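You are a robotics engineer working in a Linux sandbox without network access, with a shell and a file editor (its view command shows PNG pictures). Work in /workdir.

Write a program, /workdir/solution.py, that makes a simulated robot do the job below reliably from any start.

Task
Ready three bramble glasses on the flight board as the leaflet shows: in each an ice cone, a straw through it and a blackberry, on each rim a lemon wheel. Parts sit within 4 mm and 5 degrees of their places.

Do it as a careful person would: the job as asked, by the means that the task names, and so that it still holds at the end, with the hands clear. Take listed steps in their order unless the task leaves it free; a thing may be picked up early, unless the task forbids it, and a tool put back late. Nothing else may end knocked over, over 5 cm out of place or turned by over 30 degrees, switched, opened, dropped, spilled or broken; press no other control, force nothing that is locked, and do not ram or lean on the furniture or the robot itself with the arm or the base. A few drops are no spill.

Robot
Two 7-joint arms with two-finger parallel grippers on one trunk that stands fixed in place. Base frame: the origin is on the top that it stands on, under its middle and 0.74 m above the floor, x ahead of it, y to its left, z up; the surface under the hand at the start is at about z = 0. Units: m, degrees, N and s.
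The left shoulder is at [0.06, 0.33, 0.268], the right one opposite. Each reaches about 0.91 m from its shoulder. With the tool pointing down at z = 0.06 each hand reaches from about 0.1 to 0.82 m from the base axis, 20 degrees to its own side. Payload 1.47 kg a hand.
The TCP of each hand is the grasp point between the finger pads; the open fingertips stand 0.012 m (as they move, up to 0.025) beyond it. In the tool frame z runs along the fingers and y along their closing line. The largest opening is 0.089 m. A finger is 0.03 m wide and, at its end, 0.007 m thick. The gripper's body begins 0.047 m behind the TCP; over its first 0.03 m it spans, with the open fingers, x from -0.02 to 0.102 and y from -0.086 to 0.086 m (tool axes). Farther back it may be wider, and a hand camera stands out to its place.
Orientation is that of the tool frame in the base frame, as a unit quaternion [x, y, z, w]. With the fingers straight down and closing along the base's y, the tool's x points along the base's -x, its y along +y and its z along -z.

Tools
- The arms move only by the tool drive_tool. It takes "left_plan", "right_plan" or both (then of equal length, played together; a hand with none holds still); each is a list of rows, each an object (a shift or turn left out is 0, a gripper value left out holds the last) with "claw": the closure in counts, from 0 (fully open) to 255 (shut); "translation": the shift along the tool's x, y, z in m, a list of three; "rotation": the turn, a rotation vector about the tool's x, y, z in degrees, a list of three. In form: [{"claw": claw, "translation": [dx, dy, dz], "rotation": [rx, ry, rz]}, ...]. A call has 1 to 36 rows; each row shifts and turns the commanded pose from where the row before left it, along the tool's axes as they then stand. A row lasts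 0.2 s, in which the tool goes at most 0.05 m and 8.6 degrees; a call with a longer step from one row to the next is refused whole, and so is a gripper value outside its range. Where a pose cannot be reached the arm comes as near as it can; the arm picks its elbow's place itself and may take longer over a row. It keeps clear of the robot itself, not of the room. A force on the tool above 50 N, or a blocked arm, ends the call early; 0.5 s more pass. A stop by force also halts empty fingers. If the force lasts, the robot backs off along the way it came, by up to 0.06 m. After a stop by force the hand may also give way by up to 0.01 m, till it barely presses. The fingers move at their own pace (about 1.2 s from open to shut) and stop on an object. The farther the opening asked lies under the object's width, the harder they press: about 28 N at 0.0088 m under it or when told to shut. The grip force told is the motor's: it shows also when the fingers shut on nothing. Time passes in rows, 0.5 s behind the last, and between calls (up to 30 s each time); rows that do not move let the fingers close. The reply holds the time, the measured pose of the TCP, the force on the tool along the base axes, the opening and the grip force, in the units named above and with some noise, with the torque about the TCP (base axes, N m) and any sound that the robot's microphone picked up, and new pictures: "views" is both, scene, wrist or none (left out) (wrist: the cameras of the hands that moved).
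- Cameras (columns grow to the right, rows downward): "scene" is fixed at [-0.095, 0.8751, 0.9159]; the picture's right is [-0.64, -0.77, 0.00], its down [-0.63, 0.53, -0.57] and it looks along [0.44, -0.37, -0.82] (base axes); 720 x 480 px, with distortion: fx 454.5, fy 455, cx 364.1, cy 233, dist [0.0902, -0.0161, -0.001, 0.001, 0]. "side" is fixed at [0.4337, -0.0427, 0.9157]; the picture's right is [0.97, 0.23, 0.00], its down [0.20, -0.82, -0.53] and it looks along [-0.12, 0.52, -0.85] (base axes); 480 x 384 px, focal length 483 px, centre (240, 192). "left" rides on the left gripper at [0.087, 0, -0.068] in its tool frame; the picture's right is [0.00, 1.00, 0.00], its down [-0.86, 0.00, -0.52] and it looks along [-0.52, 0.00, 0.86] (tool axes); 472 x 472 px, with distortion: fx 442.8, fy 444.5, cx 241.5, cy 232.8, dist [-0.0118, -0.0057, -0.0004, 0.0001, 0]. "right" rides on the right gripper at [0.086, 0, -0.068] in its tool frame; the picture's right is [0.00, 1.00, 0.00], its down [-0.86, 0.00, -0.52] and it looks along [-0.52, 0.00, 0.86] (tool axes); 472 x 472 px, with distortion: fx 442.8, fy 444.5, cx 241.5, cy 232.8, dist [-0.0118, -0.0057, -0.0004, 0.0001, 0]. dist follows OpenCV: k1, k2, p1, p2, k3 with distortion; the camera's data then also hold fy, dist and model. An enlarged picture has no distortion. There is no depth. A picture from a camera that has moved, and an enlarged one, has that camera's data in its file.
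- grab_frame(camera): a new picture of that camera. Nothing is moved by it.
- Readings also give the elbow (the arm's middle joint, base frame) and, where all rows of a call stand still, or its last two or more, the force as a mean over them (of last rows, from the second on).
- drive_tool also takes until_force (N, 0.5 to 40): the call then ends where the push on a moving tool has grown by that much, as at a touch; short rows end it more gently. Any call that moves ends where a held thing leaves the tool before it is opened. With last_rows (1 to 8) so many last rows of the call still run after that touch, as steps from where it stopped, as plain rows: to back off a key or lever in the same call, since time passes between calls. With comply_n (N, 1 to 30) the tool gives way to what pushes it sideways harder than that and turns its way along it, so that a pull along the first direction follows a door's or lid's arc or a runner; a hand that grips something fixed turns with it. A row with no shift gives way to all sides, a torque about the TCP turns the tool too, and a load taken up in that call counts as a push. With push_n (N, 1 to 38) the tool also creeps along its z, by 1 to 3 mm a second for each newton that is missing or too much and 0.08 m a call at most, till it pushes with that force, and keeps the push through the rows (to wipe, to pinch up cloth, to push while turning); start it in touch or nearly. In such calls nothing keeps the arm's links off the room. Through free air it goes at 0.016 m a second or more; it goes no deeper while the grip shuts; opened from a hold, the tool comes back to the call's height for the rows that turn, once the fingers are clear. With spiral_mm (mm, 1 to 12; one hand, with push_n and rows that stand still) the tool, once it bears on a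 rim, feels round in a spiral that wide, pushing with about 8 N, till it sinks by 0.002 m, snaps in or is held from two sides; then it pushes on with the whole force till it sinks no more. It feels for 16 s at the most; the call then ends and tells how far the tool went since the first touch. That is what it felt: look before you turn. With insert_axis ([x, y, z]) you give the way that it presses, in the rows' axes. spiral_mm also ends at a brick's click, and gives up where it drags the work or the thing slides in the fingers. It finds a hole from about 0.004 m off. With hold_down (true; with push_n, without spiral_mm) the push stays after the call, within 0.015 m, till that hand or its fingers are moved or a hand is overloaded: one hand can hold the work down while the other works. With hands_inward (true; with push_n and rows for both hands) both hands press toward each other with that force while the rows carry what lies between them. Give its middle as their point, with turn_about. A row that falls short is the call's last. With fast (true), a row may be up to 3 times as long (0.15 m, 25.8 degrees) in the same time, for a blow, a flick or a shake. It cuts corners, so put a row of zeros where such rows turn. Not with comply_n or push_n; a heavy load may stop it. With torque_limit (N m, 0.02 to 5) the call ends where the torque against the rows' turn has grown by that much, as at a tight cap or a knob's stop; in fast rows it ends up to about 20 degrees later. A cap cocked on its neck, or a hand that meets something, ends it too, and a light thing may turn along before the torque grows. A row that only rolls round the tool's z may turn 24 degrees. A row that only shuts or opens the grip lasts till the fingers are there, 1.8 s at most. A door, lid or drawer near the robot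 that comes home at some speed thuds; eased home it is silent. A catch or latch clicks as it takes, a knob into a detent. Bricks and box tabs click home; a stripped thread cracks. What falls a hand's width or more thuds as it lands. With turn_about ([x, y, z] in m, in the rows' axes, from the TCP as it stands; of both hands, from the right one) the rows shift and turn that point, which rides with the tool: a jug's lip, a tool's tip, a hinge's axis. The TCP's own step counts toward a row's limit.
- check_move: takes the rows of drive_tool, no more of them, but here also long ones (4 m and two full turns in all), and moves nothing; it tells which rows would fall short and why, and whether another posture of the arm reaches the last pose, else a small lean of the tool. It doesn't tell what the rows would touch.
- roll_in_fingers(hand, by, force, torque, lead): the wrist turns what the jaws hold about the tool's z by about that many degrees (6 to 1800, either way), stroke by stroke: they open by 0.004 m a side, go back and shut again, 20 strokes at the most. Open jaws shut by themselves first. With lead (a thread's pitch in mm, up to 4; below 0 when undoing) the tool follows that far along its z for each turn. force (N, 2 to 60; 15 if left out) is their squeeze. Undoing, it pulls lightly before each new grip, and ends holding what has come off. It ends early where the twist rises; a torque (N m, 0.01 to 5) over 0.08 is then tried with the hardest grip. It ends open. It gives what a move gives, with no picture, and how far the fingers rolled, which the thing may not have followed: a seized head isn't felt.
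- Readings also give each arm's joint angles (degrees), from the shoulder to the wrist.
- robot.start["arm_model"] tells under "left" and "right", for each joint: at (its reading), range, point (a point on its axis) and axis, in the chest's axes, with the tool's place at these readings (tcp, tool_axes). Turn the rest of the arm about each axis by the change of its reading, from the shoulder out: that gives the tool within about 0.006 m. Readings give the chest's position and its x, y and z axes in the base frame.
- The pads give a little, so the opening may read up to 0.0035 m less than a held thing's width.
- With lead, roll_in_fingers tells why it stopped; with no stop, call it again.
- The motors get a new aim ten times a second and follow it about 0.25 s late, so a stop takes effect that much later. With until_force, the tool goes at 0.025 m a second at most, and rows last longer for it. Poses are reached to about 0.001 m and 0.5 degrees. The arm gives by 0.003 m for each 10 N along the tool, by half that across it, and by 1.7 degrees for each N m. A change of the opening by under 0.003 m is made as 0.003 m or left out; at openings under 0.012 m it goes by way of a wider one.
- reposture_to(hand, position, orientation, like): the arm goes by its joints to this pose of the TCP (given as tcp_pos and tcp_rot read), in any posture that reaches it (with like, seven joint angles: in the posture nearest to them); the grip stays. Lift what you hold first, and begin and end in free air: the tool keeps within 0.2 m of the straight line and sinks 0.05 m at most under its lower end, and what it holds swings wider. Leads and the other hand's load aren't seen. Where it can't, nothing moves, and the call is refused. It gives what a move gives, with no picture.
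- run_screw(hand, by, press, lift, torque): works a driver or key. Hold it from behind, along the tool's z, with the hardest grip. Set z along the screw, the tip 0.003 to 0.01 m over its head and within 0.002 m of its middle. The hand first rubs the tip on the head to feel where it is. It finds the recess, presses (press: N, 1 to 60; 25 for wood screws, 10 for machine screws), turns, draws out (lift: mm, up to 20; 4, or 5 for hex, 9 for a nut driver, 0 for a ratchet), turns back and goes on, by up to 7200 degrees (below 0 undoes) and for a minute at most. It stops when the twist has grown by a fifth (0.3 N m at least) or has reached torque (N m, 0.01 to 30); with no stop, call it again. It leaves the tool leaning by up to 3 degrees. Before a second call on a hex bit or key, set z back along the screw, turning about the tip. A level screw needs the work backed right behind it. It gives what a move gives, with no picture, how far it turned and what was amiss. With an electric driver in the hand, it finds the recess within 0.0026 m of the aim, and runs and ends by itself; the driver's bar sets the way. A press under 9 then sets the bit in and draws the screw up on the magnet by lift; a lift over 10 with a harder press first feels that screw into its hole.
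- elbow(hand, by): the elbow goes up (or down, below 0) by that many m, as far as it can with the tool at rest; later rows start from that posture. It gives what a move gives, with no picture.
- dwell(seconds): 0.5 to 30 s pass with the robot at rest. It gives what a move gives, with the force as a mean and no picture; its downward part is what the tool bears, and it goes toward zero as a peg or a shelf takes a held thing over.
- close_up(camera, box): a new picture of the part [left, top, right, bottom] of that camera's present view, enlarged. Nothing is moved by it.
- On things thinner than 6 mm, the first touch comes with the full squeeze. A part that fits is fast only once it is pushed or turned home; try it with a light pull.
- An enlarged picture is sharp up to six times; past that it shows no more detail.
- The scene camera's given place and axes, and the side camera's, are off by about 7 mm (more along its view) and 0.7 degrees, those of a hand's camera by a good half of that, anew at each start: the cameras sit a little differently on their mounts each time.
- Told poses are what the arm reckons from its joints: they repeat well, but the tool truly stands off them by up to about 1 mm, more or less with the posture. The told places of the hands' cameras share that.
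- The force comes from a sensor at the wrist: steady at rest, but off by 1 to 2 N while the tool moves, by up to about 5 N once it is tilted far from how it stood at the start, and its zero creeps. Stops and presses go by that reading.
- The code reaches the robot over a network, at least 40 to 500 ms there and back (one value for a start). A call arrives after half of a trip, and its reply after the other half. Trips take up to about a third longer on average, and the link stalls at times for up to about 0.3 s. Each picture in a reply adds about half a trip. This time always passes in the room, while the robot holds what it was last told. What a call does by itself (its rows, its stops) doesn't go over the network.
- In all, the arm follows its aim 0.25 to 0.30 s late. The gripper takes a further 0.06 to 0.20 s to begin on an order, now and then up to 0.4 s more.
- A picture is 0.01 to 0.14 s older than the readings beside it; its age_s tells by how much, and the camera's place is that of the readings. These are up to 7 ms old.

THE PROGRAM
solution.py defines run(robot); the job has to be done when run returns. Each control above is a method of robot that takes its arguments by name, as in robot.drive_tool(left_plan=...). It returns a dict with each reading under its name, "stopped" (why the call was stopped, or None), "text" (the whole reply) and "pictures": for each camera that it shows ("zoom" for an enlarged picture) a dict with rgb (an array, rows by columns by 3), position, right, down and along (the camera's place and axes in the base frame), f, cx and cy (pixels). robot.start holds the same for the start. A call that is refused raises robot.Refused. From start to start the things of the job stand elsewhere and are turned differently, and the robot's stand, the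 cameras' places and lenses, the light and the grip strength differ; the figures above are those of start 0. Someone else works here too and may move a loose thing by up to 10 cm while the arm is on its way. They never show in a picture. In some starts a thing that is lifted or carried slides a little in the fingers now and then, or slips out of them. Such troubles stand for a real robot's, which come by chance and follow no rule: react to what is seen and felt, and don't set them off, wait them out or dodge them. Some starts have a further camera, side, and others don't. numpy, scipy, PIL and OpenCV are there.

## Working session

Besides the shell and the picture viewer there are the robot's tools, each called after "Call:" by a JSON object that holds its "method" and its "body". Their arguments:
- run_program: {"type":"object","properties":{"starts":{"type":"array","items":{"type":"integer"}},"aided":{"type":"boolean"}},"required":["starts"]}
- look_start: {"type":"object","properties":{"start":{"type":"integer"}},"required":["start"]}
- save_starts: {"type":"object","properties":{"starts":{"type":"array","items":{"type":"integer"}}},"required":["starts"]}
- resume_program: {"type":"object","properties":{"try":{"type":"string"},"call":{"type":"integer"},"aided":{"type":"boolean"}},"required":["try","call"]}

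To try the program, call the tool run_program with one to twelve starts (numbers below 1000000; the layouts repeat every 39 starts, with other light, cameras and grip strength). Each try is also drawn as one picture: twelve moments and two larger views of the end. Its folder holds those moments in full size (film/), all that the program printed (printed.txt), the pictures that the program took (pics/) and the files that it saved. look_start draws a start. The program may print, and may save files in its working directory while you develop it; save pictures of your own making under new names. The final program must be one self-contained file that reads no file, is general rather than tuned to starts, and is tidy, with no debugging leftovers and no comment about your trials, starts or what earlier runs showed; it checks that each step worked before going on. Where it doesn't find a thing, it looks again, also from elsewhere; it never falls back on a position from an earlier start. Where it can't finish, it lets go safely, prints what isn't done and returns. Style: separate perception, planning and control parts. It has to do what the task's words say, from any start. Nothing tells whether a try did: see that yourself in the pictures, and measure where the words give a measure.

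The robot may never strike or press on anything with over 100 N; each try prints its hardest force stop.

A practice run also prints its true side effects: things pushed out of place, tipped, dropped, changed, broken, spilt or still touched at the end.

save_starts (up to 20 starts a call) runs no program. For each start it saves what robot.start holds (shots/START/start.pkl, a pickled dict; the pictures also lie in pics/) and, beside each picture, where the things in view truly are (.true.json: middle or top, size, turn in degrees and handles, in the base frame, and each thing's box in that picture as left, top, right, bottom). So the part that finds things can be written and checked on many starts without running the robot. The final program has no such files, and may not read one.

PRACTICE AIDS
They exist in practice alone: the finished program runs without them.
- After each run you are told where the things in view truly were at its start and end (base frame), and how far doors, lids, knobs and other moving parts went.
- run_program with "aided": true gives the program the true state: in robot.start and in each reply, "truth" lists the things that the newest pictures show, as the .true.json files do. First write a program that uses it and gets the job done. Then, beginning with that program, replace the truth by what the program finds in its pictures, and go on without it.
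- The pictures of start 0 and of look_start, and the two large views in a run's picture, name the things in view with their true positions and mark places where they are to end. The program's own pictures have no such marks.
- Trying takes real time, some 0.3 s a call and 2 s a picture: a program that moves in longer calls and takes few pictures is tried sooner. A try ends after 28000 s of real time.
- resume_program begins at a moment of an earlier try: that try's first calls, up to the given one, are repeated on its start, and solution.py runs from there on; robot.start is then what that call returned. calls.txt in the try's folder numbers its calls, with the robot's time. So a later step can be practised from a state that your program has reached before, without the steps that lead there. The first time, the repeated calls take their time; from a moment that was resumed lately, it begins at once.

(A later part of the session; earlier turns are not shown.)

```bash
cd /workdir; cat parts/20_view.py parts/22_search.py
```

```text
# ======================================================================================
# Perception: pictures
# ======================================================================================

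def ramp(value, low, high):
    """0 at `low`, 1 at `high`, and level beyond both."""
    return np.clip((value - low) / (high - low), 0, 1)


COLOURS = {
    "wood": lambda red, warm: ramp(np.hypot(red, warm * np.where(warm > 0, 0.5, 1)), 0.15, 0.08),
    "brown": lambda red, warm: ramp(np.hypot(red + 0.02, warm + 0.18), 0.15, 0.07),
    "pale": lambda red, warm: ramp(np.hypot(red + 0.24, warm + 0.33), 0.25, 0.12),
    "yellow": lambda red, warm: ramp(warm - 0.4 * red, 0.15, 0.55),
    "purple": lambda red, warm: ramp(red - warm, 0.35, 1.1),
}


MIXES = {"grey": (1 / 3, 1 / 3, 1 / 3), "magenta": (1, -2, 1), "gold": (0.35, 0.65, -1)}


class Camera:
    """What has been learnt about a hand camera: how it sits on its mount, and how it renders the table's wood."""

    def __init__(self):
        self.mount = np.zeros(6)            # shift and rotation vector, in tool axes
        self.wood = np.array([0.26, 0.34])  # log(red / green), log(green / blue)


class View:
    """A hand camera's picture, freed of distortion."""

    def __init__(self, camera, picture, tool, opening):
        self.camera, self.tool, self.opening = camera, tool, opening
        self.channels = {}
        self.told = Pose(np.array(picture["position"]), np.array([picture[k] for k in ("right", "down", "along")]).T)
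        self.lens = np.array([[picture["f"], 0, picture["cx"]], [0, picture.get("fy", picture["f"]), picture["cy"]],
                              [0, 0, 1.0]])
        rgb = np.ascontiguousarray(picture["rgb"][..., :3], np.uint8)
        self.size = rgb.shape[1::-1]
        warp = cv2.initUndistortRectifyMap(self.lens, np.array(picture.get("dist", np.zeros(5)), float), None,
                                           self.lens, self.size, cv2.CV_32FC1)
        self.rgb = cv2.remap(rgb, *warp, cv2.INTER_CUBIC, borderMode=cv2.BORDER_REPLICATE)
        self.seen = cv2.remap(np.ones(rgb.shape[:2], np.uint8), *warp, cv2.INTER_NEAREST)
        half, tip = opening / 2, fingertip_reach(opening)
        finger = np.array([[x * wide, half + y, tip - back] for x in (-1, 1) for wide, y, back in (
            (0.016, -0.0002, -0.0007), (0.016, 0.009, -0.0007), (0.017, 0.016, 0.012), (0.022, 0.045, 0.06),
            (0.022, -0.0002, 0.06))])
        for side in (1, -1):
            self.blank(tool.apply(finger * [1, side, 1]))

    def blank(self, solid):
        hull = cv2.convexHull(self.project(solid).astype(np.float32))
        cv2.fillConvexPoly(self.seen, np.round(hull).astype(np.int32), 0)

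    def without(self, solid):
        """The same view, less what this convex solid hides."""
        other = copy.copy(self)
        other.seen, other.channels = self.seen.copy(), {}
        other.blank(solid)
        other.seen = cv2.erode(other.seen, np.ones((3, 3), np.uint8))
        return other

    def eye(self, mount=None):
        """The camera's true pose."""
        mount = self.camera.mount if mount is None else mount
        return Pose(self.told.pos + self.tool.rot @ mount[:3], matrix_of(self.tool.rot @ mount[3:]) @ self.told.rot)

    def project(self, points, mount=None):
        rays = self.eye(mount).inverse().apply(points) @ self.lens.T
        return rays[..., :2] / np.maximum(rays[..., 2:], 1e-3)

    def depth(self, points):
        return self.eye().inverse().apply(points)[..., 2]

    def pixel_size(self, points):
        """The length that one pixel covers at the points."""
        return np.maximum(self.depth(points), 0.02) / self.lens[0, 0]

    def shows(self, points):
        return np.isfinite(sample(self.masked(np.zeros(self.seen.shape, np.float32)), self.project(points)))

    def masked(self, image):
        return np.where(self.seen > 0, image, np.nan).astype(np.float32)

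    def logs(self, blur):
        return np.log(cv2.GaussianBlur(self.rgb.astype(np.float32), (0, 0), blur) + 8)

    def tints(self):
        """How much redder and how much less blue than the table's wood each pixel is."""
        logs = self.logs(0.9)
        return logs[..., 0] - logs[..., 1] - self.camera.wood[0], logs[..., 1] - logs[..., 2] - self.camera.wood[1]

    def channel(self, name):
        """One of the COLOURS, one of the MIXES over the brightness nearby, or the log of the brightness.

        It is NaN where the fingers hide the scene."""
        if name not in self.channels:
            if name in MIXES:
                rgb = cv2.GaussianBlur(self.rgb.astype(np.float32), (0, 0), 0.6)
                image = rgb @ MIXES[name] / (cv2.GaussianBlur(rgb.mean(2), (0, 0), 8) + 12)
            elif name in COLOURS:
                red, warm = self.tints()
                if name == "wood":      # overexposed wood has lost red
                    red = np.where(self.rgb[..., 0] > 250, np.maximum(red, 0), red)
                image = COLOURS[name](red, warm)
            else:
                image = self.logs(0.6).mean(2)
            self.channels[name] = self.masked(image)
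        return self.channels[name]


def sample(image, pixels):
    """The image's values at the pixels (..., 2); NaN outside it."""
    rows = np.asarray(pixels, np.float32).reshape(-1, np.atleast_2d(pixels).shape[-2], 2)
    return cv2.remap(image, rows, None, cv2.INTER_LINEAR, borderValue=np.nan).reshape(np.shape(pixels)[:-1])


# ======================================================================================
# Perception: searching the table
# ======================================================================================

class Grid:
    """Square cells over a stretch of the table; rows run along x, columns along y."""

    def __init__(self, low, high, cell=0.0015):
        self.low, self.cell = np.array(low[:2], float), cell
        self.shape = tuple(np.ceil((np.array(high[:2]) - self.low) / cell).astype(int))

    def places(self, index):
        return self.low + self.cell * np.asarray(index)

    def warp(self, view, image, z):
        """The picture as it falls on the level plane at height z."""
        eye = view.eye()
        plane = np.array([[0, self.cell, 0], [self.cell, 0, 0], at_height(self.low, z) - eye.pos]).T
        return cv2.warpPerspective(image, view.lens @ eye.rot.T @ plane, self.shape[::-1], borderValue=np.nan,
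                                   flags=cv2.INTER_LINEAR | cv2.WARP_INVERSE_MAP)

    def offsets(self, reach):
        steps = np.arange(-int(reach / self.cell) - 1, int(reach / self.cell) + 2) * self.cell
        return np.meshgrid(steps, steps, indexing="ij")

    def ring(self, inner, outer):
        radius = np.hypot(*self.offsets(outer))
        return (ramp(radius - inner, -self.cell / 2, self.cell / 2) if inner else 1) * ramp(
            radius - outer, self.cell / 2, -self.cell / 2)

    def mean(self, plan, kernel, least=0.7):
        """The plan's mean under the kernel, where at least that share of it was seen."""
        kernel, seen = (kernel / kernel.sum()).astype(np.float32), np.isfinite(plan)
        total, share = (cv2.filter2D(p.astype(np.float32), -1, kernel, borderType=cv2.BORDER_CONSTANT)
                        for p in (np.where(seen, plan, 0), seen))
        return np.where(share > least, total / np.maximum(share, least), np.nan)

    def ring_mean(self, plan, inner, outer, least=0.7):
        return self.mean(plan, self.ring(inner, outer), least)

    def widest(self, plan, radius):
        """The greatest value within the radius; NaN stays."""
        grown = cv2.dilate(np.nan_to_num(plan, nan=-9.0).astype(np.float32), (self.ring(0, radius) > 0.5).astype(np.uint8))
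        return np.where(np.isfinite(plan), grown, np.nan)


def glass_score(grid, view, z):
    """A thin dark ring at the height of the rim."""
    light = grid.warp(view, view.channel("light"), z + GLASS_HEIGHT / 2)
    lines = ramp(-grid.widest(-grid.widest(light, 0.004), 0.004) - light, 0.04, 0.25)
    rim, inside, outside = (grid.ring_mean(lines, RIM_RADIUS + a, RIM_RADIUS + b)
                            for a, b in ((-0.001, 0.001), (-0.006, -0.0035), (0.0035, 0.006)))
    return 1.4 * (rim - (inside + outside) / 2)


def cone_score(grid, view, z):
    """A grey hole in a pale ring, above a pale body."""
    light, pale = (grid.warp(view, view.channel(name), z + CONE_HEIGHT / 2) for name in ("light", "pale"))
    ring, square = (grid.ring_mean(plan, 0.0072, 0.0095) for plan in (light - 5, (light - 5) ** 2))
    contrast = ring - 1.5 * np.sqrt(np.abs(square - ring ** 2)) - grid.ring_mean(light - 5, 0, 0.0045)
    body = grid.ring_mean(grid.warp(view, view.channel("pale"), z - 0.02), 0, 0.018, 0.4)
    return (ramp(contrast, 0.02, 0.14) * ramp(contrast, 1.3, 0.9) * ramp(grid.ring_mean(pale, 0, 0.0095), 0.6, 0.95)
            * ramp(body, 0.2, 0.6))


def straw_score(grid, view, z):
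    """Something thin and purple at every height."""
    thin = []
    for height in z + np.linspace(-0.04, 0.075, 6):
        purple = grid.warp(view, view.channel("purple"), height)
        thin.append(grid.widest(purple - grid.widest(-grid.widest(-purple, 0.008), 0.008), 0.003))
    return 1.3 * np.mean(np.sort(thin, 0)[:4], 0)


def wheel_score(grid, view, z):
    """Yellow at the top of the rind and at the middle, and not much of it all round."""
    top, middle = (grid.warp(view, view.channel("yellow"), z + rise) for rise in (WHEEL_RADIUS - 0.002, 0))
    return (np.sqrt(np.abs(grid.ring_mean(top, 0, 0.004) * grid.ring_mean(middle, 0, 0.004)))
            * ramp(grid.ring_mean(top, 0, 0.018), 0.05, 0.3) * ramp(grid.ring_mean(middle, 0.027, 0.033), 0.45, 0.25))


def berry_score(grid, view, z):
    """A black spot of its size, with light all round."""
    light = grid.warp(view, view.channel("light"), z)
    darkest = -grid.widest(-grid.ring_mean(light, 0, 0.003), 0.001)
    around = grid.ring(0.0145, 0.0155) > 0.3
    around = -cv2.dilate(np.nan_to_num(-darkest, nan=-9.0).astype(np.float32), around.astype(np.uint8))
    contrast = around - grid.ring_mean(light, 0.004, 0.008, 0.95)
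    return ramp(contrast, 0.1, 0.9) * ramp(grid.ring_mean(grid.warp(view, view.channel("purple"), z), 0, 0.008), 0.4, 0.2)


SCORES = {GLASS: glass_score, CONE: cone_score, STRAW: straw_score, WHEEL: wheel_score, BERRY: berry_score}
APART = {GLASS: 0.06, CONE: 0.04, STRAW: 0.02, WHEEL: 0.025, BERRY: 0.017}     # two parts of a kind are, at least


def fused(plans):
    """The mean over the views that show each cell; one view alone counts for less."""
    seen = np.isfinite(plans).sum(0)
    return np.nansum(plans, 0) / (seen + 0.5)


def search(kind, views, grid, z, slack):
    """Likely places of standing parts with their middles at height z: (score, place), the best first."""
    score = fused([grid.widest(SCORES[kind](grid, view, z), slack) for view in views])
    score = cv2.GaussianBlur(score, (0, 0), max(slack / grid.cell / 2, 0.7))
    found = []
    while len(found) < 10 and score.max() > 0.1:
        index = np.unravel_index(score.argmax(), score.shape)
        found.append((float(score[index]), at_height(grid.places(index), z)))
        cv2.circle(score, (int(index[1]), int(index[0])), int(APART[kind] / grid.cell), 0, -1)
    return found


def search_board(views, grid):
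    """The board's likeliest pose, and its score: a brown oblong with bare wood round it."""
    brown, wood = (fused([grid.warp(view, view.channel(name), BOARD_TOP) for view in views]) for name in ("brown", "wood"))
    x, y = grid.offsets(0.2)
    best = (-np.inf, None)
    for yaw in np.radians(np.arange(0.0, 180, 3)):
        out = np.maximum(np.abs(x * np.cos(yaw) + y * np.sin(yaw)) - BOARD_LENGTH / 2,
                         np.abs(y * np.cos(yaw) - x * np.sin(yaw)) - BOARD_WIDTH / 2)
        inside, border = out < 0, (out > 0.003) & (out < 0.02)
        kernel = (inside / inside.sum() - border / border.sum()).astype(np.float32)
        score = cv2.filter2D((brown - wood / 2).astype(np.float32), -1, kernel)
        index = np.unravel_index(score.argmax(), score.shape)
        if score[index] > best[0]:
            best = (float(score[index]), standing(at_height(grid.places(index), BOARD_TOP / 2), yaw))
    return best
```

```bash
cd /workdir; cat parts/23_fit.py parts/24_find.py
```

```text
# ======================================================================================
# Perception: fitting outlines
# ======================================================================================

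def circle(radius, z, count=48):
    return heading(np.arange(count) * 2 * np.pi / count) * radius + z * UP


BOARD_SOLID = np.array([[x * BOARD_LENGTH, y * BOARD_WIDTH, z * BOARD_TOP]
                        for x in (-0.5, 0.5) for y in (-0.5, 0.5) for z in (-0.5, 0.5)])
CONE_SOLID = np.vstack([circle(CONE_FOOT_RADIUS, -CONE_HEIGHT / 2), circle(CONE_TOP_RADIUS, CONE_HEIGHT / 2)])
STRAW_SOLID = np.vstack([circle(STRAW_RADIUS, z * STRAW_LENGTH, 12) for z in (-0.5, 0.5)])
WHEEL_SOLID = np.vstack([circle(WHEEL_RADIUS, y * WHEEL_THICKNESS)[:, [0, 2, 1]] for y in (-0.5, 0.5)])
BERRY_SOLID = np.vstack([circle(np.cos(a), np.sin(a), 32) for a in np.linspace(-1.5, 1.5, 17)]) * BERRY_AXES
GLASS_SOLID = np.vstack([circle(SEAT_RADIUS, -GLASS_HEIGHT / 2), circle(RIM_RADIUS + LIP_RADIUS, GLASS_HEIGHT / 2)])
SOLIDS = {GLASS: GLASS_SOLID, CONE: CONE_SOLID, STRAW: STRAW_SOLID, WHEEL: WHEEL_SOLID, BERRY: BERRY_SOLID}


@dataclass
class Trace:
    """Points of an outline in the part's frame, with their outward normals in one picture."""
    view: View
    points: np.ndarray
    normals: np.ndarray
    cues: tuple             # (channel, sign, offset): `sign` times the channel falls outward at that offset
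    weight: float = 1.0

    def responses(self, pose, shifts, side=1.1):
        """How well the picture shows the outline (0 to 1) at its pixels plus `shifts` (points, k, 2); NaN if hidden."""
        points, normals, total = pose.apply(self.points), self.normals[:, None], 0
        pixels, size = self.view.project(points)[:, None] + shifts, self.view.pixel_size(points)[:, None, None]
        for channel, sign, offset in self.cues:
            inner, outer = (sample(self.view.channel(channel), pixels + normals * (offset / size + s)) for s in (-side, side))
            fall = np.abs(inner - outer) if sign == 0 else np.maximum(sign * (inner - outer), 0)
            total = total + fall / (fall + (0.1 if channel in MIXES else 0.25))
        return total / len(self.cues)

    @property
    def weights(self):
        return np.full(len(self.points), 20 * self.weight / len(self.points))


def ring_trace(view, pose, points, cues, weight=1.0):
    pixels = view.project(pose.apply(points))
    along = np.roll(pixels, -1, 0) - np.roll(pixels, 1, 0)
    normals = unit(along[:, ::-1] * [1, -1] + 1e-9)
    return Trace(view, points, normals * np.sign(np.sum(normals * (pixels - pixels.mean(0)))), cues, weight)


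def silhouette_trace(view, pose, solid, cues, weight=1.0, count=80):
    """The outline of a convex solid; half of the points go by its length, half by its bending."""
    pixels = view.project(pose.apply(solid))
    first = cv2.convexHull(pixels.astype(np.float32), returnPoints=False)[:, 0]
    second = np.roll(first, -1)
    along = pixels[second] - pixels[first]
    length, bend = np.linalg.norm(along, axis=1), np.abs(wrap(bearing(along) - np.roll(bearing(along), 1)))
    ends = np.r_[0, np.cumsum(length / length.sum() + (bend + np.roll(bend, -1)) / (2 * bend.sum()))]
    place = np.interp((np.arange(count) + 0.5) * 2 / count, ends, np.arange(len(ends)))
    edge, share = place.astype(int), (0.1 + 0.8 * (place % 1))[:, None]
    normals = unit(along[edge, ::-1] * [1, -1] + 1e-9)
    return Trace(view, solid[first[edge]] * (1 - share) + solid[second[edge]] * share, normals, cues, weight)


def glass_traces(view, pose):
    lip = (("grey", 1, -LIP_RADIUS), ("grey", -1, LIP_RADIUS))
    return [ring_trace(view, pose, circle(RIM_RADIUS, GLASS_HEIGHT / 2 - LIP_RADIUS, 96), lip)]


def cone_traces(view, pose):
    return [ring_trace(view, pose, circle(FUNNEL_RADIUS, CONE_HEIGHT / 2), (("grey", -1, 0),)),
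            ring_trace(view, pose, circle(CONE_TOP_RADIUS, CONE_HEIGHT / 2), (("grey", 0, 0),)),
            silhouette_trace(view, pose, CONE_SOLID, (("grey", 0, 0),), 0.5)]


def straw_traces(view, pose):
    return [silhouette_trace(view, pose, STRAW_SOLID, (("magenta", 1, 0), ("purple", 1, 0), ("grey", -1, 0))),
            ring_trace(view, pose, circle(STRAW_BORE, STRAW_LENGTH / 2, 24), (("grey", -1, 0),), 0.5)]


def wheel_traces(view, pose):
    return [silhouette_trace(view, pose, WHEEL_SOLID, (("gold", 1, 0), ("grey", 0, 0)))]


def berry_traces(view, pose):
    return [silhouette_trace(view, pose, BERRY_SOLID, (("grey", -1, 0),))]


def board_traces(view, pose):
    seats = [ring_trace(view, pose, circle(SEAT_RADIUS, BOARD_TOP / 2) + [k * SEAT_PITCH, 0, 0], (("grey", -1, 0),), 0.5)
             for k in (-1, 0, 1)]
    return seats + [silhouette_trace(view, pose, BOARD_SOLID, (("grey", -1, 0), ("wood", -1, 0)), count=160)]


TRACES = {BOARD: board_traces, GLASS: glass_traces, CONE: cone_traces, STRAW: straw_traces, WHEEL: wheel_traces,
          BERRY: berry_traces}
LEAST_QUALITY = {BOARD: 0.2, GLASS: 0.28, CONE: 0.24, STRAW: 0.42, WHEEL: 0.36, BERRY: 0.35}


def slide(direction, spread):
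    """A freedom of a fit: a shift, with the spread to expect."""
    return np.r_[np.asarray(direction) * spread, 0, 0, 0]


def swivel(axis, spread):
    """A freedom of a fit: a turn about an axis through the fit's pivot, with the spread to expect."""
    return np.r_[0, 0, 0, np.asarray(axis) * spread]


def on_table(spread, turn=0.0):
    return [slide((1, 0, 0), spread), slide((0, 1, 0), spread)] + [swivel(UP, turn)] * (turn > 0)


@dataclass
class Fit:
    pose: Pose
    quality: float      # how well the pictures show the outline there, 0 to 1
    shown: float        # the share of the outline that the best picture has in view
    matches: list       # (trace, pixels found, weights)

    def confirms(self, kind):
        return self.quality > LEAST_QUALITY[kind] and self.shown > 0.2


def fit_outline(traces_of, views, start, freedoms, searched=3, pivot=None):
    """Moves a pose along its freedoms till its outline lies on the edges in the pictures.

    The first `searched` freedoms are tried out over 2.5 spreads; then each point is drawn to its nearest edge."""
    freedoms, pivot = np.array(freedoms), start.pos if pivot is None else pivot
    count, searched = len(freedoms), min(searched, len(freedoms))
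    views = [view for view in views if view.depth(start.pos) > 0.04]
    if not views:
        return Fit(start, 0.0, 0.0, [])

    def pose_at(x):
        twist = x @ freedoms
        turn = matrix_of(twist[3:])
        return Pose(pivot + twist[:3] + turn @ (start.pos - pivot), turn @ start.rot)

    def linearised(x):
        """The traces at x, and how their pixels move with each freedom (points, freedoms, 2)."""
        traces = [trace for view in views for trace in traces_of(view, pose_at(x))]
        poses = [pose_at(x + 0.01 * e) for e in np.vstack([np.zeros(count), np.eye(count)])]
        pixels = [np.stack([t.view.project(pose.apply(t.points)) for pose in poses], 1) for t in traces]
        return traces, [100 * (p[:, 1:] - p[:, :1]) for p in pixels]

    x, span = np.zeros(count), np.full(searched, 2.5)
    for _ in range(3):
        traces, motions = linearised(x)
        travel = 2 * span * np.percentile(np.linalg.norm(np.concatenate(motions)[:, :searched], axis=2), 90, axis=0)
        pace = max(1.5, (np.prod(travel + 3) / 3000) ** (1 / searched))
        axes = [np.linspace(-s, s, 2 * int(t / pace / 2) + 3) for s, t in zip(span, travel)]
        trials = np.stack(np.meshgrid(*axes), -1).reshape(-1, searched)
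        score = sum(t.weights @ np.nan_to_num(t.responses(pose_at(x), trials @ m[:, :searched], 0.6 + pace / 2), nan=0.15)
                    for t, m in zip(traces, motions)) / sum(t.weights.sum() for t in traces)
        x[:searched] += trials[np.argmax(score - 0.003 * ((x[:searched] + trials) ** 2).sum(1))]
        span = np.minimum(span, [2.5 * (axis[1] - axis[0]) for axis in axes])
        if pace == 1.5:
            break

    steps = np.arange(-7, 7.1, 0.5)
    for windows in ((3.0, 2.5, 2.0), (2.0, 1.6, 1.6), (1.6, 1.3, 1.3, 1.3)):
        traces, motions = linearised(x)
        normals, weights = (np.concatenate([getattr(t, name) for t in traces]) for name in ("normals", "weights"))
        pixels = np.concatenate([t.view.project(pose_at(x).apply(t.points)) for t in traces])
        slopes = np.einsum("nfp,np->nf", np.concatenate(motions), normals)
        raw = np.concatenate([t.responses(pose_at(x), t.normals[:, None] * steps[:, None]) for t in traces])
        response, change = np.nan_to_num(raw), np.zeros(count)
        for window in windows:
            pull = response ** 6 * np.exp(-0.5 * ((steps - (slopes @ change)[:, None]) / window) ** 2)
            found = (pull @ steps) / (pull.sum(1) + 1e-12)
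            trust = weights * pull.max(1) ** (1 / 3) / (1 + ((found - slopes @ change) / window * 2) ** 2) / 0.3 ** 2
            change = np.linalg.solve(slopes.T * trust @ slopes + np.eye(count), slopes.T @ (trust * found) - x)
        x = x + change
    off = np.abs(steps - (slopes @ change)[:, None])
    visible = np.isfinite(raw[:, len(steps) // 2])
    sharpness = (response * (off <= 1)).max(1) - np.average(response, 1, (off >= 3.5) + 1e-9)
    quality = float(sharpness @ (weights * visible) / max(weights @ visible, 1e-6))
    cuts = np.cumsum([len(t.points) for t in traces])[:-1]
    shown = max(part.mean() for part in np.array_split(visible, len(views)))
    return Fit(pose_at(x), quality, float(shown),
               list(zip(traces, np.split(pixels + normals * found[:, None], cuts), np.split(trust * visible, cuts))))


def fit_standing(part, views, spread):
    """Fits a part that stands where it is believed to, give or take about 2.5 times `spread`."""
    turn = {BOARD: 3 * spread, WHEEL: 0.1, BERRY: 0.2}.get(part.kind, 0)
    return fit_outline(TRACES[part.kind], views, part.pose, on_table(spread, turn))


def fit_freely(part, views, spread):
    """Fits a part that may also stand too high or lean."""
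    turns = [swivel(axis, 0.03) for axis in np.eye(3)[:3 if part.kind in (WHEEL, BERRY) else 2]]
    return fit_outline(TRACES[part.kind], views, part.pose, [slide(axis, spread) for axis in np.eye(3)] + turns)


def grip_axes(view):
    """The level direction in the plane of the pads, and the closing line."""
    return unit(np.cross(view.tool.rot[:, 1], UP)), view.tool.rot[:, 1]


def fit_gripped(part, view):
    """Fits a part that the fingers have closed on, while it still rests where it stood."""
    along, across = grip_axes(view)
    if part.kind is STRAW:
        freedoms = [swivel(across, 0.02), swivel(along, 0.006), slide(across, 0.0005)]
        return fit_outline(straw_traces, [view], part.pose, freedoms, pivot=part.pose.apply(-STRAW_LENGTH / 2 * UP))
    return fit_outline(TRACES[part.kind], [view], part.pose, [slide(along, 0.001), slide(across, 0.001)])


def fit_held(part, view):
    """Fits a carried part: it may have slid down, and a straw may have swung between the pads."""
    along, across = grip_axes(view)
    freedoms = [slide(UP, 0.003), slide(across, 0.0007)]
    if part.kind is STRAW:
        freedoms = [swivel(across, 0.025), slide(UP, 0.0025), swivel(along, 0.006), slide(across, 0.0005)]
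    return fit_outline(TRACES[part.kind], [view], part.pose, freedoms, pivot=view.tool.apply(0.015 * UP))


# ======================================================================================
# Perception: the camera's errors, the room and the parts
# ======================================================================================

def learn_wood(camera, views):
    """Sets the camera's idea of the wood to the commonest tint on the table before the robot."""
    grid = Grid((0.1, -0.3), (0.48, 0.48), 0.005)
    for reach in (0.3, 0.15, 0.1):
        tints = np.concatenate([np.stack([grid.warp(view, view.masked(tint), 0).ravel() for tint in view.tints()], 1)
                                for view in views])
        near = tints[np.linalg.norm(tints, axis=1) < reach]
        if len(near) > 200:
            camera.wood = camera.wood + np.median(near, 0)
    for view in views:
        view.channels.clear()


def calibrate(camera, views, landmarks):
    """Sets the camera's mount so that its pictures agree on parts that stand at known heights; corrects those too."""
    def moved(part, change):
        return Pose(part.pos + [*change[:2], 0], rot_z(change[2]) @ part.pose.rot)

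    def residuals(x):
        out = [x[:3] / 0.005, x[3:6] / 0.008, x[6:] / 0.05]
        for part, found, change in zip(landmarks, matches, x[6:].reshape(-1, 3)):
            pose = moved(part, change)
            out += [((trace.view.project(pose.apply(trace.points), x[:6]) - pixels) * trace.normals).sum(1) * np.sqrt(trust)
                    for trace, pixels, trust in found]
        return np.concatenate(out)

    for spread in (0.006, 0.003, 0.002):
        fits = [[fit_standing(part, [view], spread) for view in views] for part in landmarks]
        matches = [[match for fit in row if fit.confirms(part.kind) and fit.shown > 0.5 for match in fit.matches]
                   for part, row in zip(landmarks, fits)]
        solved = least_squares(residuals, np.r_[camera.mount, np.zeros(3 * len(landmarks))], loss="soft_l1", x_scale=0.003)
        camera.mount = solved.x[:6]
        for part, change in zip(landmarks, solved.x[6:].reshape(-1, 3)):
            part.pose = moved(part, change)


class Room:
    """The free space over the table, as far as it was seen: between the side wall, the easels and the back wall."""
    EASEL_SLOPE, EASEL_TOP, CLUTTER_TOP, HOLDER_TOP = 0.57, 0.3, 0.19, 0.03
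    PLAN = Grid((0.1, -1.0), (0.85, 1.3), 0.005)
    XS, YS = (low + 0.005 * np.arange(count) for low, count in zip(PLAN.low, PLAN.shape))

    def __init__(self):
        self.wall_y = 0.48
        self.back_x = 0.66
        self.free_x = np.full(len(self.YS), 0.47)   # for each y, how far ahead the table is free
        self.clutter_y = 2.0                        # to the right of this, unknown things may stand

    def measure(self, views):
        """Widens the free space to where the bare wood ends; small things that stand on the wood do not end it."""
        plans = np.array([self.PLAN.warp(view, view.channel("wood"), 0) for view in views])
        bare = ndimage.binary_opening(np.nan_to_num(plans).max(0) > 0.5, np.ones((3, 3)))
        self.wall_y = self.YS[bare[self.XS < 0.45].mean(0) > 0.3].max(initial=self.wall_y)
        self.back_x = self.XS[bare.sum(1) > 10].max(initial=self.back_x + 0.02) - 0.02
        ahead = self.XS > 0.4
        blocked = cv2.morphologyEx(np.uint8(~bare), cv2.MORPH_OPEN, np.ones((25, 25), np.uint8))[ahead]
        seen = np.isfinite(plans).any(0)[ahead]
        ends = blocked.argmax(0)
        known = seen[ends, np.arange(len(ends))] & blocked.any(0)
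        self.free_x = np.where(known, self.XS[ahead][ends], np.maximum(self.XS[ahead][ends], self.free_x))
        self.free_x[self.YS > self.wall_y - 0.02] = self.back_x

    def admits(self, point):
        """Whether a part could stand here."""
        return point[0] < np.interp(point[1], self.YS, self.free_x) and point[1] < self.wall_y

    def gap(self, centres, radii):
        """The least gap (n) between balls (n, k, 3) and the room. Only thin parts may come down to the table."""
        x, y, z = centres[..., 0], centres[..., 1], centres[..., 2]
        column = np.clip(np.round((y - self.YS[0]) / self.PLAN.cell).astype(int), 0, len(self.YS) - 1)
        free_x = ndimage.minimum_filter1d(self.free_x, 13)[column]
        easel = np.maximum((free_x + self.EASEL_SLOPE * z - x) / np.hypot(1, self.EASEL_SLOPE), z - self.EASEL_TOP)
        clutter = np.maximum(y - self.clutter_y, z - self.CLUTTER_TOP)
        floor = z - np.where(radii >= 0.02, self.HOLDER_TOP, -0.03)
        gap = np.min([self.wall_y - y, self.back_x - x, easel, clutter, floor], 0)
        return (gap - radii).min(-1)


def find_standing(kind, views, grid, room, heights):
    """The standing parts of one kind that the views show on the grid, the likeliest first.

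    Stock is laid out in rows, so a part with a neighbour at the holder's pitch is likelier than one without."""
    found = []
    for z in heights:
        for score, place in search(kind, views, grid, z, 0.002):
            showing = [view for view in views if view.shows(place + SOLIDS[kind][:, 2].max() * UP)]
            yaws = np.arange(0, np.pi, 0.4) if kind in (WHEEL, BERRY) else [0.0]
            fit = max((fit_standing(Part(kind, standing(place, yaw)), showing, 0.003) for yaw in yaws),
                      key=lambda fit: fit.quality)
            if room.admits(place) and fit.quality > 0.6 * LEAST_QUALITY[kind]:
                found.append((np.sqrt(score) * fit.quality ** 2, Part(kind, fit.pose)))

    def merit(entry):
        in_row = any(abs(level_distance(entry[1].pos, other.pos) - kind.pitch) < 0.003 and worth > entry[0] / 3
                     for worth, other in found)
        return entry[0] * (1 + 2 * in_row)

    parts = []
    for _, part in sorted(found, key=merit, reverse=True):
        if all(level_distance(part.pos, other.pos) > APART[kind] for other in parts):
            parts.append(part)
    return parts
```

```bash
cd /workdir; cat parts/30_planning.py parts/35_handling.py
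```

```text
# ======================================================================================
# Planning: the arm's kinematics, its clearance, postures and routes
# ======================================================================================

SHOULDER = {"left": np.array([0.06, 0.33, 0.268]), "right": np.array([0.06, -0.33, 0.268])}
MIRROR = {"left": np.array([1.0, -1.0, 1.0]), "right": np.ones(3)}
JOINT_SIGN = {"left": np.array([-1.0, 1, -1, 1, -1, 1, -1]), "right": np.ones(7)}
JOINT_LOW = np.radians([-175, -116, -175, 30, -175, 6, -175])     # the wrist is never bent through straight
JOINT_HIGH = np.radians([175, 118, 175, 181, 175, 178, 175])
UPPER_ARM = np.array([0.0525, 0.0, 0.293])
FOREARM = np.array([-0.0775, 0.0, 0.3425])
WRIST_TO_TCP = np.array([-0.076, 0.0, 0.247])
CAMERA_IN_TOOL = np.array([0.087, 0.0, -0.068])
CAMERA_SLANT = np.radians(31.1)
FULL_OPENING = 0.0888
COLUMN_RADIUS, COLUMN_TOP = 0.066, 0.31
CARRY_TILT = np.radians(10)

# Balls that cover the right arm's links: link, centre in the link's frame, radius.
ARM_BALLS = np.array([
    [1, 0, .066, .04, .055], [1, 0, .062, .11, .055], [1, 0, 0, .16, .05],
    [2, 0, 0, .22, .052], [2, .0525, .01, .293, .056],
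    [3, 0, -.072, 0, .05], [3, -.035, -.072, .045, .048], [3, -.07, -.066, .09, .048],
    [3, -.0775, 0, .1, .047], [3, -.0775, 0, .145, .045], [3, -.0775, 0, .19, .044],
    [4, 0, -.025, -.12, .037], [4, 0, -.055, -.08, .035], [4, 0, -.06, -.04, .035], [4, 0, -.06, 0, .038],
    [5, 0, 0, 0, .042], [5, -.076, 0, -.02, .044], [5, -.076, 0, .025, .042], [5, -.076, 0, .07, .042]])
ARM_LINKS = ARM_BALLS[:, 0].astype(int)
MAST_BALLS = np.array([[0.05, 0, 0.06, 0.04], [0, 0, 0.04, 0.055], [-0.12, 0, 0.78, 0.12]]
                      + [[-0.2 * z + 0.01, 0, z, 0.04] for z in np.arange(0.1, 0.72, 0.05)])


def fingertip_reach(opening):
    """How far the fingertips stand beyond the TCP at this opening."""
    swing = (opening / 2 - 0.0095) / 0.055
    return 0.025 - 0.055 * (1 - np.sqrt(1 - swing ** 2))


def hand_balls(opening):
    """Balls (x, y, z, radius in the tool frame) that cover the hand at this opening."""
    half, tip, share = opening / 2, fingertip_reach(opening), opening / FULL_OPENING
    joint = np.array([0, half + 0.012, tip - 0.048])
    knuckle = np.array([0, 0.048 + 0.032 * share, -0.039 - 0.031 * share ** 1.3])
    finger = ([[x, half + 0.0035, tip - 0.005, 0.005] for x in (-0.011, 0, 0.011)]
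              + [[x, half + 0.006, tip - d, 0.008] for x in (-0.008, 0.008) for d in (0.018, 0.032)]
              + [[*joint, 0.014], [*(joint + knuckle) / 2, 0.011], [*knuckle, 0.011]]
              + [[x, 0.042, -0.058, 0.012] for x in (-0.009, 0.017)]
              + [[0.004, 0.026, -0.072, 0.026], [0, 0.02, -0.105, 0.034], [0, 0.012, -0.14, 0.038]])
    middle = [[0.004, 0, -0.071, 0.025], [-0.043, 0, -0.092, 0.021], [-0.043, 0, -0.11, 0.021],
              [0.091, 0, -0.083, 0.02], [0.05, 0, -0.115, 0.011], [0.068, 0, -0.104, 0.011]]
    return np.vstack([finger, np.array(finger) * [1, -1, 1, 1], middle])


def link_frames(side, q):
    """Origins (..., 7, 3) and axes (..., 7, 3, 3) of the links; the last is the tool."""
    q = np.asarray(q) * JOINT_SIGN[side]
    axes, r = [], np.eye(3)
    for k in range(7):
        r = r @ (rot_y(q[..., k]) if k % 2 else rot_z(q[..., k] + np.pi * (k == 6)))
        axes.append(r)
    shoulder = np.broadcast_to(SHOULDER[side], q.shape[:-1] + (3,))
    elbow = shoulder + axes[2] @ UPPER_ARM
    wrist = elbow + axes[3] @ FOREARM
    tcp = wrist + axes[5] @ WRIST_TO_TCP
    return np.stack([shoulder] * 3 + [elbow, wrist, wrist, tcp], -2), np.stack(axes, -3)


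def postures(side, pos, rot):
    """Joint angles (n, 7) that put the tool at this pose, one set for each few degrees of wrist roll."""
    q7 = np.radians(np.arange(-168.0, 169.0, 4.0))
    r6 = rot @ rot_z(-q7 - np.pi)
    reach = pos - r6 @ WRIST_TO_TCP - SHOULDER[side]
    a, b = np.linalg.norm(UPPER_ARM), np.linalg.norm(FOREARM)
    found = []
    with np.errstate(invalid="ignore"):
        q4 = (np.arccos(((reach ** 2).sum(1) - a * a - b * b) / (2 * a * b))
              + np.arctan2(UPPER_ARM[0], UPPER_ARM[2]) - np.arctan2(FOREARM[0], FOREARM[2]))
        d4 = rot_y(-q4) @ UPPER_ARM + FOREARM
        d6 = np.einsum("nji,nj->ni", r6, reach)
        spread = np.arccos(d4[:, 2] / np.hypot(d6[:, 0], d6[:, 2]))
        for q6 in -np.arctan2(d6[:, 0], d6[:, 2]) + np.array([spread, -spread]):
            d5 = np.einsum("nij,nj->ni", rot_y(q6), d6)
            q5 = np.arctan2(0, d4[:, 0]) - bearing(d5)
            r3 = r6 @ rot_y(-q6) @ rot_z(-q5) @ rot_y(-q4)
            for s in (1, -1):
                q1 = np.arctan2(s * r3[:, 1, 2], s * r3[:, 0, 2])
                q2 = s * np.arccos(np.clip(r3[:, 2, 2], -1, 1))
                q3 = np.arctan2(s * r3[:, 2, 1], -s * r3[:, 2, 0])
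                found.append(np.stack([q1, q2, q3, q4, wrap(q5), wrap(q6), q7], 1))
    q = np.concatenate(found) * JOINT_SIGN[side]
    return q[joint_margin(q) > 0]


def joint_margin(q):
    return np.minimum(q - JOINT_LOW, JOINT_HIGH - q).min(-1)


def follow(side, q, pos, rot, steps):
    """Postures (steps, n, 7) that the arm's own control takes along straight lines to the poses."""
    origins, axes = link_frames(side, q)
    start, turn = origins[:, 6], rotvec_of(rot @ axes[:, 6].swapaxes(1, 2))
    first, path = axes[:, 6], []
    for share in np.arange(1, steps + 1) / steps:
        for _ in range(2):
            origins, axes = link_frames(side, q)
            joint_axes = np.stack([axes[:, k, :, 2 - k % 2] for k in range(7)], 1) * JOINT_SIGN[side][:, None]
            jacobian = np.concatenate([np.cross(joint_axes, origins[:, 6:] - origins), joint_axes], 2)
            error = np.hstack([start + share * (pos - start) - origins[:, 6],
                               rotvec_of(matrix_of(share * turn) @ first @ axes[:, 6].swapaxes(1, 2))])
            normal = jacobian.swapaxes(1, 2) @ jacobian + 1e-6 * np.eye(6)
            q = q + (jacobian @ np.linalg.solve(normal, error[..., None]))[..., 0]
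        path.append(q)


def arm_balls(side, q, hand):
    """Centres (n, k, 3) and radii (k) of the balls of the arm and of `hand` in postures q (n, 7)."""
    origins, axes = link_frames(side, q)
    links = origins[:, ARM_LINKS] + np.einsum("nkij,kj->nki", axes[:, ARM_LINKS], ARM_BALLS[:, 1:4] * MIRROR[side])
    tool = origins[:, 6:] + hand[:, :3] @ axes[:, 6].swapaxes(1, 2)
    return np.concatenate([links, tool], 1), np.r_[ARM_BALLS[:, 4], hand[:, 3]]


def ball_gaps(centres, radii, others, other_radii):
    """The least gap (n) between two sets of balls."""
    square = ((centres ** 2).sum(-1)[..., None] + (others ** 2).sum(-1)[..., None, :]
              - 2 * centres @ others.swapaxes(-1, -2))
    return (np.sqrt(np.maximum(square, 0)) - radii[:, None] - other_radii).min((-1, -2))


def post_gaps(centres, radii, posts):
    """The least gap (n) between balls and upright cylinders (x, y, radius, top) that stand on the table."""
    out = np.hypot(centres[..., 0, None] - posts[:, 0], centres[..., 1, None] - posts[:, 1]) - posts[:, 2]
    over = centres[..., 2, None] - posts[:, 3]
    gap = np.hypot(np.maximum(out, 0), np.maximum(over, 0)) + np.minimum(np.maximum(out, over), 0)
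    return (gap.min(-1) - radii).min(-1)


@dataclass
class Space:
    """What one arm has to keep clear of."""
    side: str
    room: "Room"
    posts: np.ndarray       # the job's things, as upright cylinders
    other_arm: np.ndarray   # balls

    def room_gap(self, centres, radii):
        gap = self.room.gap(centres, radii)
        return np.minimum(gap, post_gaps(centres, radii, self.posts)) if len(self.posts) else gap

    def hand_gap(self, pos, rot, hand):
        """Clearance (n) of the hand alone at tool poses (n, 3), (n, 3, 3)."""
        centres = pos[:, None] + hand[:, :3] @ rot.swapaxes(1, 2)
        return np.minimum(self.room_gap(centres, hand[:, 3]), self.column_gap(centres, hand[:, 3]) - 0.014)

    def column_gap(self, centres, radii):
        return post_gaps(centres, radii, np.array([[*s[:2], COLUMN_RADIUS, COLUMN_TOP] for s in SHOULDER.values()]))

    def gap(self, q, hand, links_only=False):
        """Clearance (n) of the whole arm in postures (n, 7); `links_only` leaves out hand against room."""
        centres, radii = arm_balls(self.side, q, hand)
        link = np.r_[ARM_LINKS, np.full(len(hand), 6)]
        fixed = np.vstack([MAST_BALLS, self.other_arm])

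        def pick(mask):
            return centres[:, mask], radii[mask]

        gaps = [self.room_gap(*pick(link < 6)) - 0.012,
                self.column_gap(*pick((link >= 3) & (link < 6))) + 0.004,
                self.column_gap(*pick(link == 6)) - 0.014,
                ball_gaps(*pick(link >= 2), fixed[:, :3], fixed[:, 3]) - 0.01,
                ball_gaps(*pick((link == 4) | (link == 5)), *pick(link <= 2)) + 0.002,
                ball_gaps(*pick(link == 6), *pick(link <= 2)) - 0.037,
                ball_gaps(*pick(link == 6), *pick(link == 3)),
                joint_margin(q) * 0.15 - 0.006]
        if not links_only:
            gaps.append(self.room_gap(*pick(link == 6)))
        return np.min(gaps, 0)


@dataclass
class Stand:
    """A way to work at one place: the tool's axes and its places from above down to the work."""
    rot: np.ndarray
    path: list
    cost: float = 0.0
    posture: np.ndarray = None  # at the path's first place
    note: object = None


def tightness(gap):
    """The cost of a clearance."""
    return np.where(gap > 0, 4 * np.exp(-np.maximum(gap, 0) / 0.008), np.inf)


def awkwardness(side, q, now):
    """The cost of postures: far from the present one, or far from elbow up."""
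    elbow = link_frames(side, q)[0][:, 3]
    return (0.12 * np.abs(q - now).max(1) + 0.04 * np.abs(q - now).sum(1) + 0.1 * q[:, 2] ** 2
            + 0.05 * q[:, 4] ** 2 + 3 * np.maximum(0.45 - elbow[:, 2], 0) + 0.4 * np.maximum(q[:, 6] ** 2 - 6, 0))


def best_stands(space, stands, hand, now, count=4):
    """The stands that the arm can take, each with its best posture and cost, the cheapest first."""
    side, seeds, owner = space.side, [], []
    for k, stand in enumerate(stands):
        places = np.concatenate([np.linspace(a, b, 5) for a, b in zip(stand.path, stand.path[1:] or stand.path)])
        stand.cost += float(tightness(space.hand_gap(places, np.array([stand.rot]), hand).min()))
        q = postures(side, stand.path[-1], stand.rot) if np.isfinite(stand.cost) else []
        if len(q):
            seeds.append(q)
            owner += [k] * len(q)
    if not seeds:
        return []
    q, owner = np.concatenate(seeds), np.array(owner)
    base = np.array([s.cost for s in stands])
    order = np.argsort(base[owner] + awkwardness(side, q, now))
    kept, costs = [], []
    for chunk in np.array_split(order, len(order) // 400 + 1):
        gap = space.gap(q[chunk], hand, links_only=True)
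        kept += list(chunk[gap > 0])
        costs += list((base[owner[chunk]] + awkwardness(side, q[chunk], now) + tightness(gap))[gap > 0])
        if np.sum(np.array(costs) < base[owner[chunk[-1]]] + awkwardness(side, q[chunk[-1:]], now)[0] + 0.3) > 120:
            break
    if not kept:
        return []
    kept = np.array(kept)[np.argsort(costs)[:160]]
    q, owner = q[kept], owner[kept]
    gap = space.gap(q, hand, links_only=True)
    rot = np.array([stands[k].rot for k in owner])
    for i in range(len(stands[0].path) - 2, -1, -1):
        place = np.array([stands[k].path[i] for k in owner])
        path = follow(side, q, place, rot, 6)
        for through in path[1::2]:
            gap = np.minimum(gap, space.gap(through, hand, links_only=True))
        jump = np.abs(np.diff(np.concatenate([q[None], path]), axis=0)).max((0, 2))
        q = path[-1]
        gap[(jump > 0.35) | (np.linalg.norm(link_frames(side, q)[0][:, 6] - place, axis=1) > 0.001)] = -1
    cost = base[owner] + awkwardness(side, q, now) + tightness(gap)
    chosen = {}
    for i in np.argsort(cost):
        if np.isfinite(cost[i]) and owner[i] not in chosen and len(chosen) < count:
            stand = stands[owner[i]]
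            chosen[owner[i]] = Stand(stand.rot, stand.path, float(cost[i]), q[i], stand.note)
    return list(chosen.values())


def tilts(side, q, upright):
    """How far from the vertical the tool-frame direction `upright` points in postures q (n, 7)."""
    return np.arccos(np.clip((link_frames(side, q)[1][:, 6] @ upright)[:, 2], -1, 1))


def levelled(side, q, upright):
    """The postures near q (n, 7) that have the TCP at the same place and `upright` vertical."""
    origins, axes = link_frames(side, q)
    turn = np.cross(axes[:, 6] @ upright, UP) / np.sinc(tilts(side, q, upright) / np.pi)[:, None]
    return follow(side, q, origins[:, 6], matrix_of(turn) @ axes[:, 6], 5)[-1]


def plan_route(space, start, goal, hand, upright=None):
    """Postures to pass through from start to goal (the last one), straight in the joints; None if none is found.

    With `upright`, that direction of the tool frame keeps near the vertical all the way."""
    ends = np.array([start, goal])
    end_gaps = space.gap(ends, hand)
    most_tilt = None if upright is None else CARRY_TILT + tilts(space.side, ends, upright).max()

    def way(a, b):
        if upright is None or tilts(space.side, np.linspace(a, b, 12), upright).max() < most_tilt / 2:
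            return [b]
        between = np.linspace(a, b, int(np.abs(b - a).max() / 0.7) + 3)[1:-1]
        return list(levelled(space.side, between, upright)) + [b]

    def clear(a, b, margin):
        stops = [a] + way(a, b)
        q = np.concatenate([np.linspace(c, d, int(np.abs(d - c).max() / 0.04) + 2) for c, d in zip(stops, stops[1:])])
        if upright is not None and tilts(space.side, q, upright).max() > most_tilt:
            return False
        to_ends = np.abs(q[:, None] - ends).max(2)
        need = np.minimum(margin, (end_gaps - 0.003 + 0.02 * to_ends).min(1))
        coarse = slice(None, None, 5)
        return (space.gap(q[coarse], hand) > need[coarse]).all() and (space.gap(q, hand) > need).all()

    def shortened(route, margin):
        out, i = [], 0
        while i < len(route) - 1:
            j = next(j for j in range(len(route) - 1, i, -1) if j == i + 1 or clear(route[i], route[j], margin))
            out += way(route[i], route[j])
            i = j
        return out

    rng = np.random.default_rng(0)
    origins, axes = link_frames(space.side, ends)
    raised = [follow(space.side, ends, origins[:, 6] + rise * UP, axes[:, 6], 6)[-1] for rise in (0.06, 0.14)]
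    for margin in (0.025, 0.012):
        for via in [[]] + [[r[0]] for r in raised] + [[r[1]] for r in raised] + [list(r) for r in raised]:
            route = [start] + via + [goal]
            if all(clear(a, b, margin) for a, b in zip(route, route[1:])):
                return shortened(route, margin)
        trees = [[(start, None)], [(goal, None)]]
        for attempt in range(300):
            spread = 0.25 + attempt / 250
            samples = start + rng.uniform(-0.1, 1.1, (24, 1)) * (goal - start) + rng.normal(0, spread, (24, 7))
            samples = samples[link_frames(space.side, samples)[1][:, 6, 2, 2] < -0.6]
            if upright is not None and len(samples):
                samples = levelled(space.side, samples, upright)
            if len(samples):
                samples = samples[space.gap(samples, hand) > margin + 0.005]
            if not len(samples):
                continue
            joined = []
            for tree in trees:
                near = np.argsort([np.linalg.norm(node - samples[0]) for node, _ in tree])[:2]
                parent = next((i for i in near if clear(tree[i][0], samples[0], margin)), None)
                if parent is not None:
                    tree.append((samples[0], parent))
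                    joined.append(tree)
            if len(joined) == 2:
                halves = []
                for tree in trees:
                    half, i = [], len(tree) - 1
                    while i is not None:
                        half.append(tree[i][0])
                        i = tree[i][1]
                    halves.append(half)
                return shortened(halves[0][::-1] + halves[1][1:], margin)
    return None


def hops(side, start, goal):
    """A straight joint move cut into pieces over which the tool keeps near a straight line."""
    for count in range(1, 9):
        q = np.linspace(start, goal, 8 * count + 1)
        tcp = link_frames(side, q)[0][:, 6]
        pieces = [tcp[8 * k:8 * k + 9] for k in range(count)]
        if all(np.linalg.norm(p - np.linspace(p[0], p[-1], 9), axis=1).max() < 0.09
               and p[:, 2].min() > min(p[0, 2], p[-1, 2]) - 0.025 for p in pieces):
            break
    return list(q[8::8])


@dataclass(frozen=True)
class Grip:
    """How the fingers take a kind of part."""
    height: float       # of the point that the pads cover, in the part's frame
    bite: float         # how far the fingertips reach past that point
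    wide: float         # the opening on the way in
    shut: float         # the opening asked for, which sets the squeeze
    holds: tuple        # the openings at which the fingers rest on the part
    loose: float        # the opening that lets go
    rise: float         # from the pick up to where the hand looks at the part
    descent: float      # from where the hand looks at the place down to it
    leans: tuple        # in degrees, the preferred one first


GRIPS = {
    GLASS: Grip(0.032, 0.012, FULL_OPENING, 0.07, (0.075, 0.084), FULL_OPENING, 0.11, 0.11, (0, -15, 15, -30, 30, -42)),
    CONE: Grip(0.040, 0.013, 0.05, 0.0, (0.022, 0.036), 0.036, 0.11, 0.1, (0, -15, 15, -30, 30)),
    STRAW: Grip(0.065, 0.015, 0.026, 0.0049, (0.0048, 0.0075), 0.016, 0.085, 0.135, (0, -15, 15, -30, 30, -45)),
    WHEEL: Grip(0.0055, 0.0, 0.024, 0.0052, (0.005, 0.009), 0.014, 0.09, 0.06, (0, -15, 15, -30, 30)),
    BERRY: Grip(0.0, 0.004, 0.032, 0.018, (0.0185, 0.025), 0.028, 0.09, 0.06, (0, -15, 15, -30, 30)),
}


def grasp_of(kind, turn, lean):
    """The tool's pose in the part's frame."""
    grip, rot = GRIPS[kind], tool_axes(turn, lean)
    return Pose(grip.height * UP + rot[:, 2] * (grip.bite - fingertip_reach(grip.holds[0])), rot)


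def grasp_turns(part):
    """The bearings of the camera, in the part's frame, from which the part can be taken."""
    if part.kind is WHEEL:
        return np.array([0, np.pi])
    if part.kind is BERRY:
        return np.array([0.5, -0.5]) * np.pi
    return np.radians(np.arange(0.0, 360, 15))


def final_poses(kind, centre, board_yaw):
    """The poses that the leaflet allows for a part in the glass whose axis is at `centre`."""
    direction = board_yaw + kind.bearing
    pos = at_height(centre, kind.final_height) + kind.offset * heading(direction)
    if kind is WHEEL:
        return [standing(pos, direction + turn) for turn in (0, np.pi)]
    if kind is BERRY:
        return [standing(pos, direction + turn) for turn in (np.pi / 2, -np.pi / 2)]
    return [standing(pos, direction + turn) for turn in np.radians(np.arange(0.0, 360, 15))]


def release_pose(kind, final):
    """Where a part is let go: the fingers do not fit between cone and glass, so a berry drops the last bit."""
    return final.shifted((RIM_HEIGHT + 0.0055 - kind.final_height) * UP) if kind is BERRY else final


def pick_stands(part, lean):
    stands = []
    for turn in grasp_turns(part):
        grasp = grasp_of(part.kind, turn, lean)
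        tool = part.pose @ grasp
        stands.append(Stand(tool.rot, [tool.pos + GRIPS[part.kind].rise * UP, tool.pos], note=grasp))
    return stands


def place_stands(kind, finals, grasp):
    stands = []
    for final in finals:
        tool = release_pose(kind, final) @ grasp
        stands.append(Stand(tool.rot, [tool.pos + GRIPS[kind].descent * UP, tool.pos], note=final))
    return stands


def plan_pick(part, finals, pick_space, place_space, now):
    """Stands to take the part from, such that it can be put in its place afterwards; the best first."""
    grip, options = GRIPS[part.kind], []
    for rank, lean in enumerate(np.radians(grip.leans)):
        penalty = 0.5 * abs(lean) + 0.02 * rank
        if options and options[0].cost < penalty + 1.2:
            break
        picks = best_stands(pick_space, pick_stands(part, lean), hand_balls(grip.wide), now)
        if not picks:
            continue
        places = best_stands(place_space, place_stands(part.kind, finals, picks[0].note), hand_balls(grip.loose),
                             picks[0].posture, count=1)
        options += [replace(pick, cost=pick.cost + place.cost + penalty) for pick in picks for place in places]
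        options.sort(key=lambda stand: stand.cost)
    return options


def look_stands(point, distances, slants=(0.0, 0.25)):
    """Stands from which the camera looks at the point, slanted from the vertical by about `slants`."""
    stands = []
    for rank, distance in enumerate(distances):
        for slant in slants:
            for turn in np.radians(np.arange(0.0, 360, 30)):
                rot = tool_axes(turn, slant - CAMERA_SLANT)
                along = rot @ [-np.sin(CAMERA_SLANT), 0, np.cos(CAMERA_SLANT)]
                place = point - distance * along - rot @ CAMERA_IN_TOOL
                stands.append(Stand(rot, [place], cost=0.5 * rank + 2 * abs(slant - slants[0])))
    return stands
```

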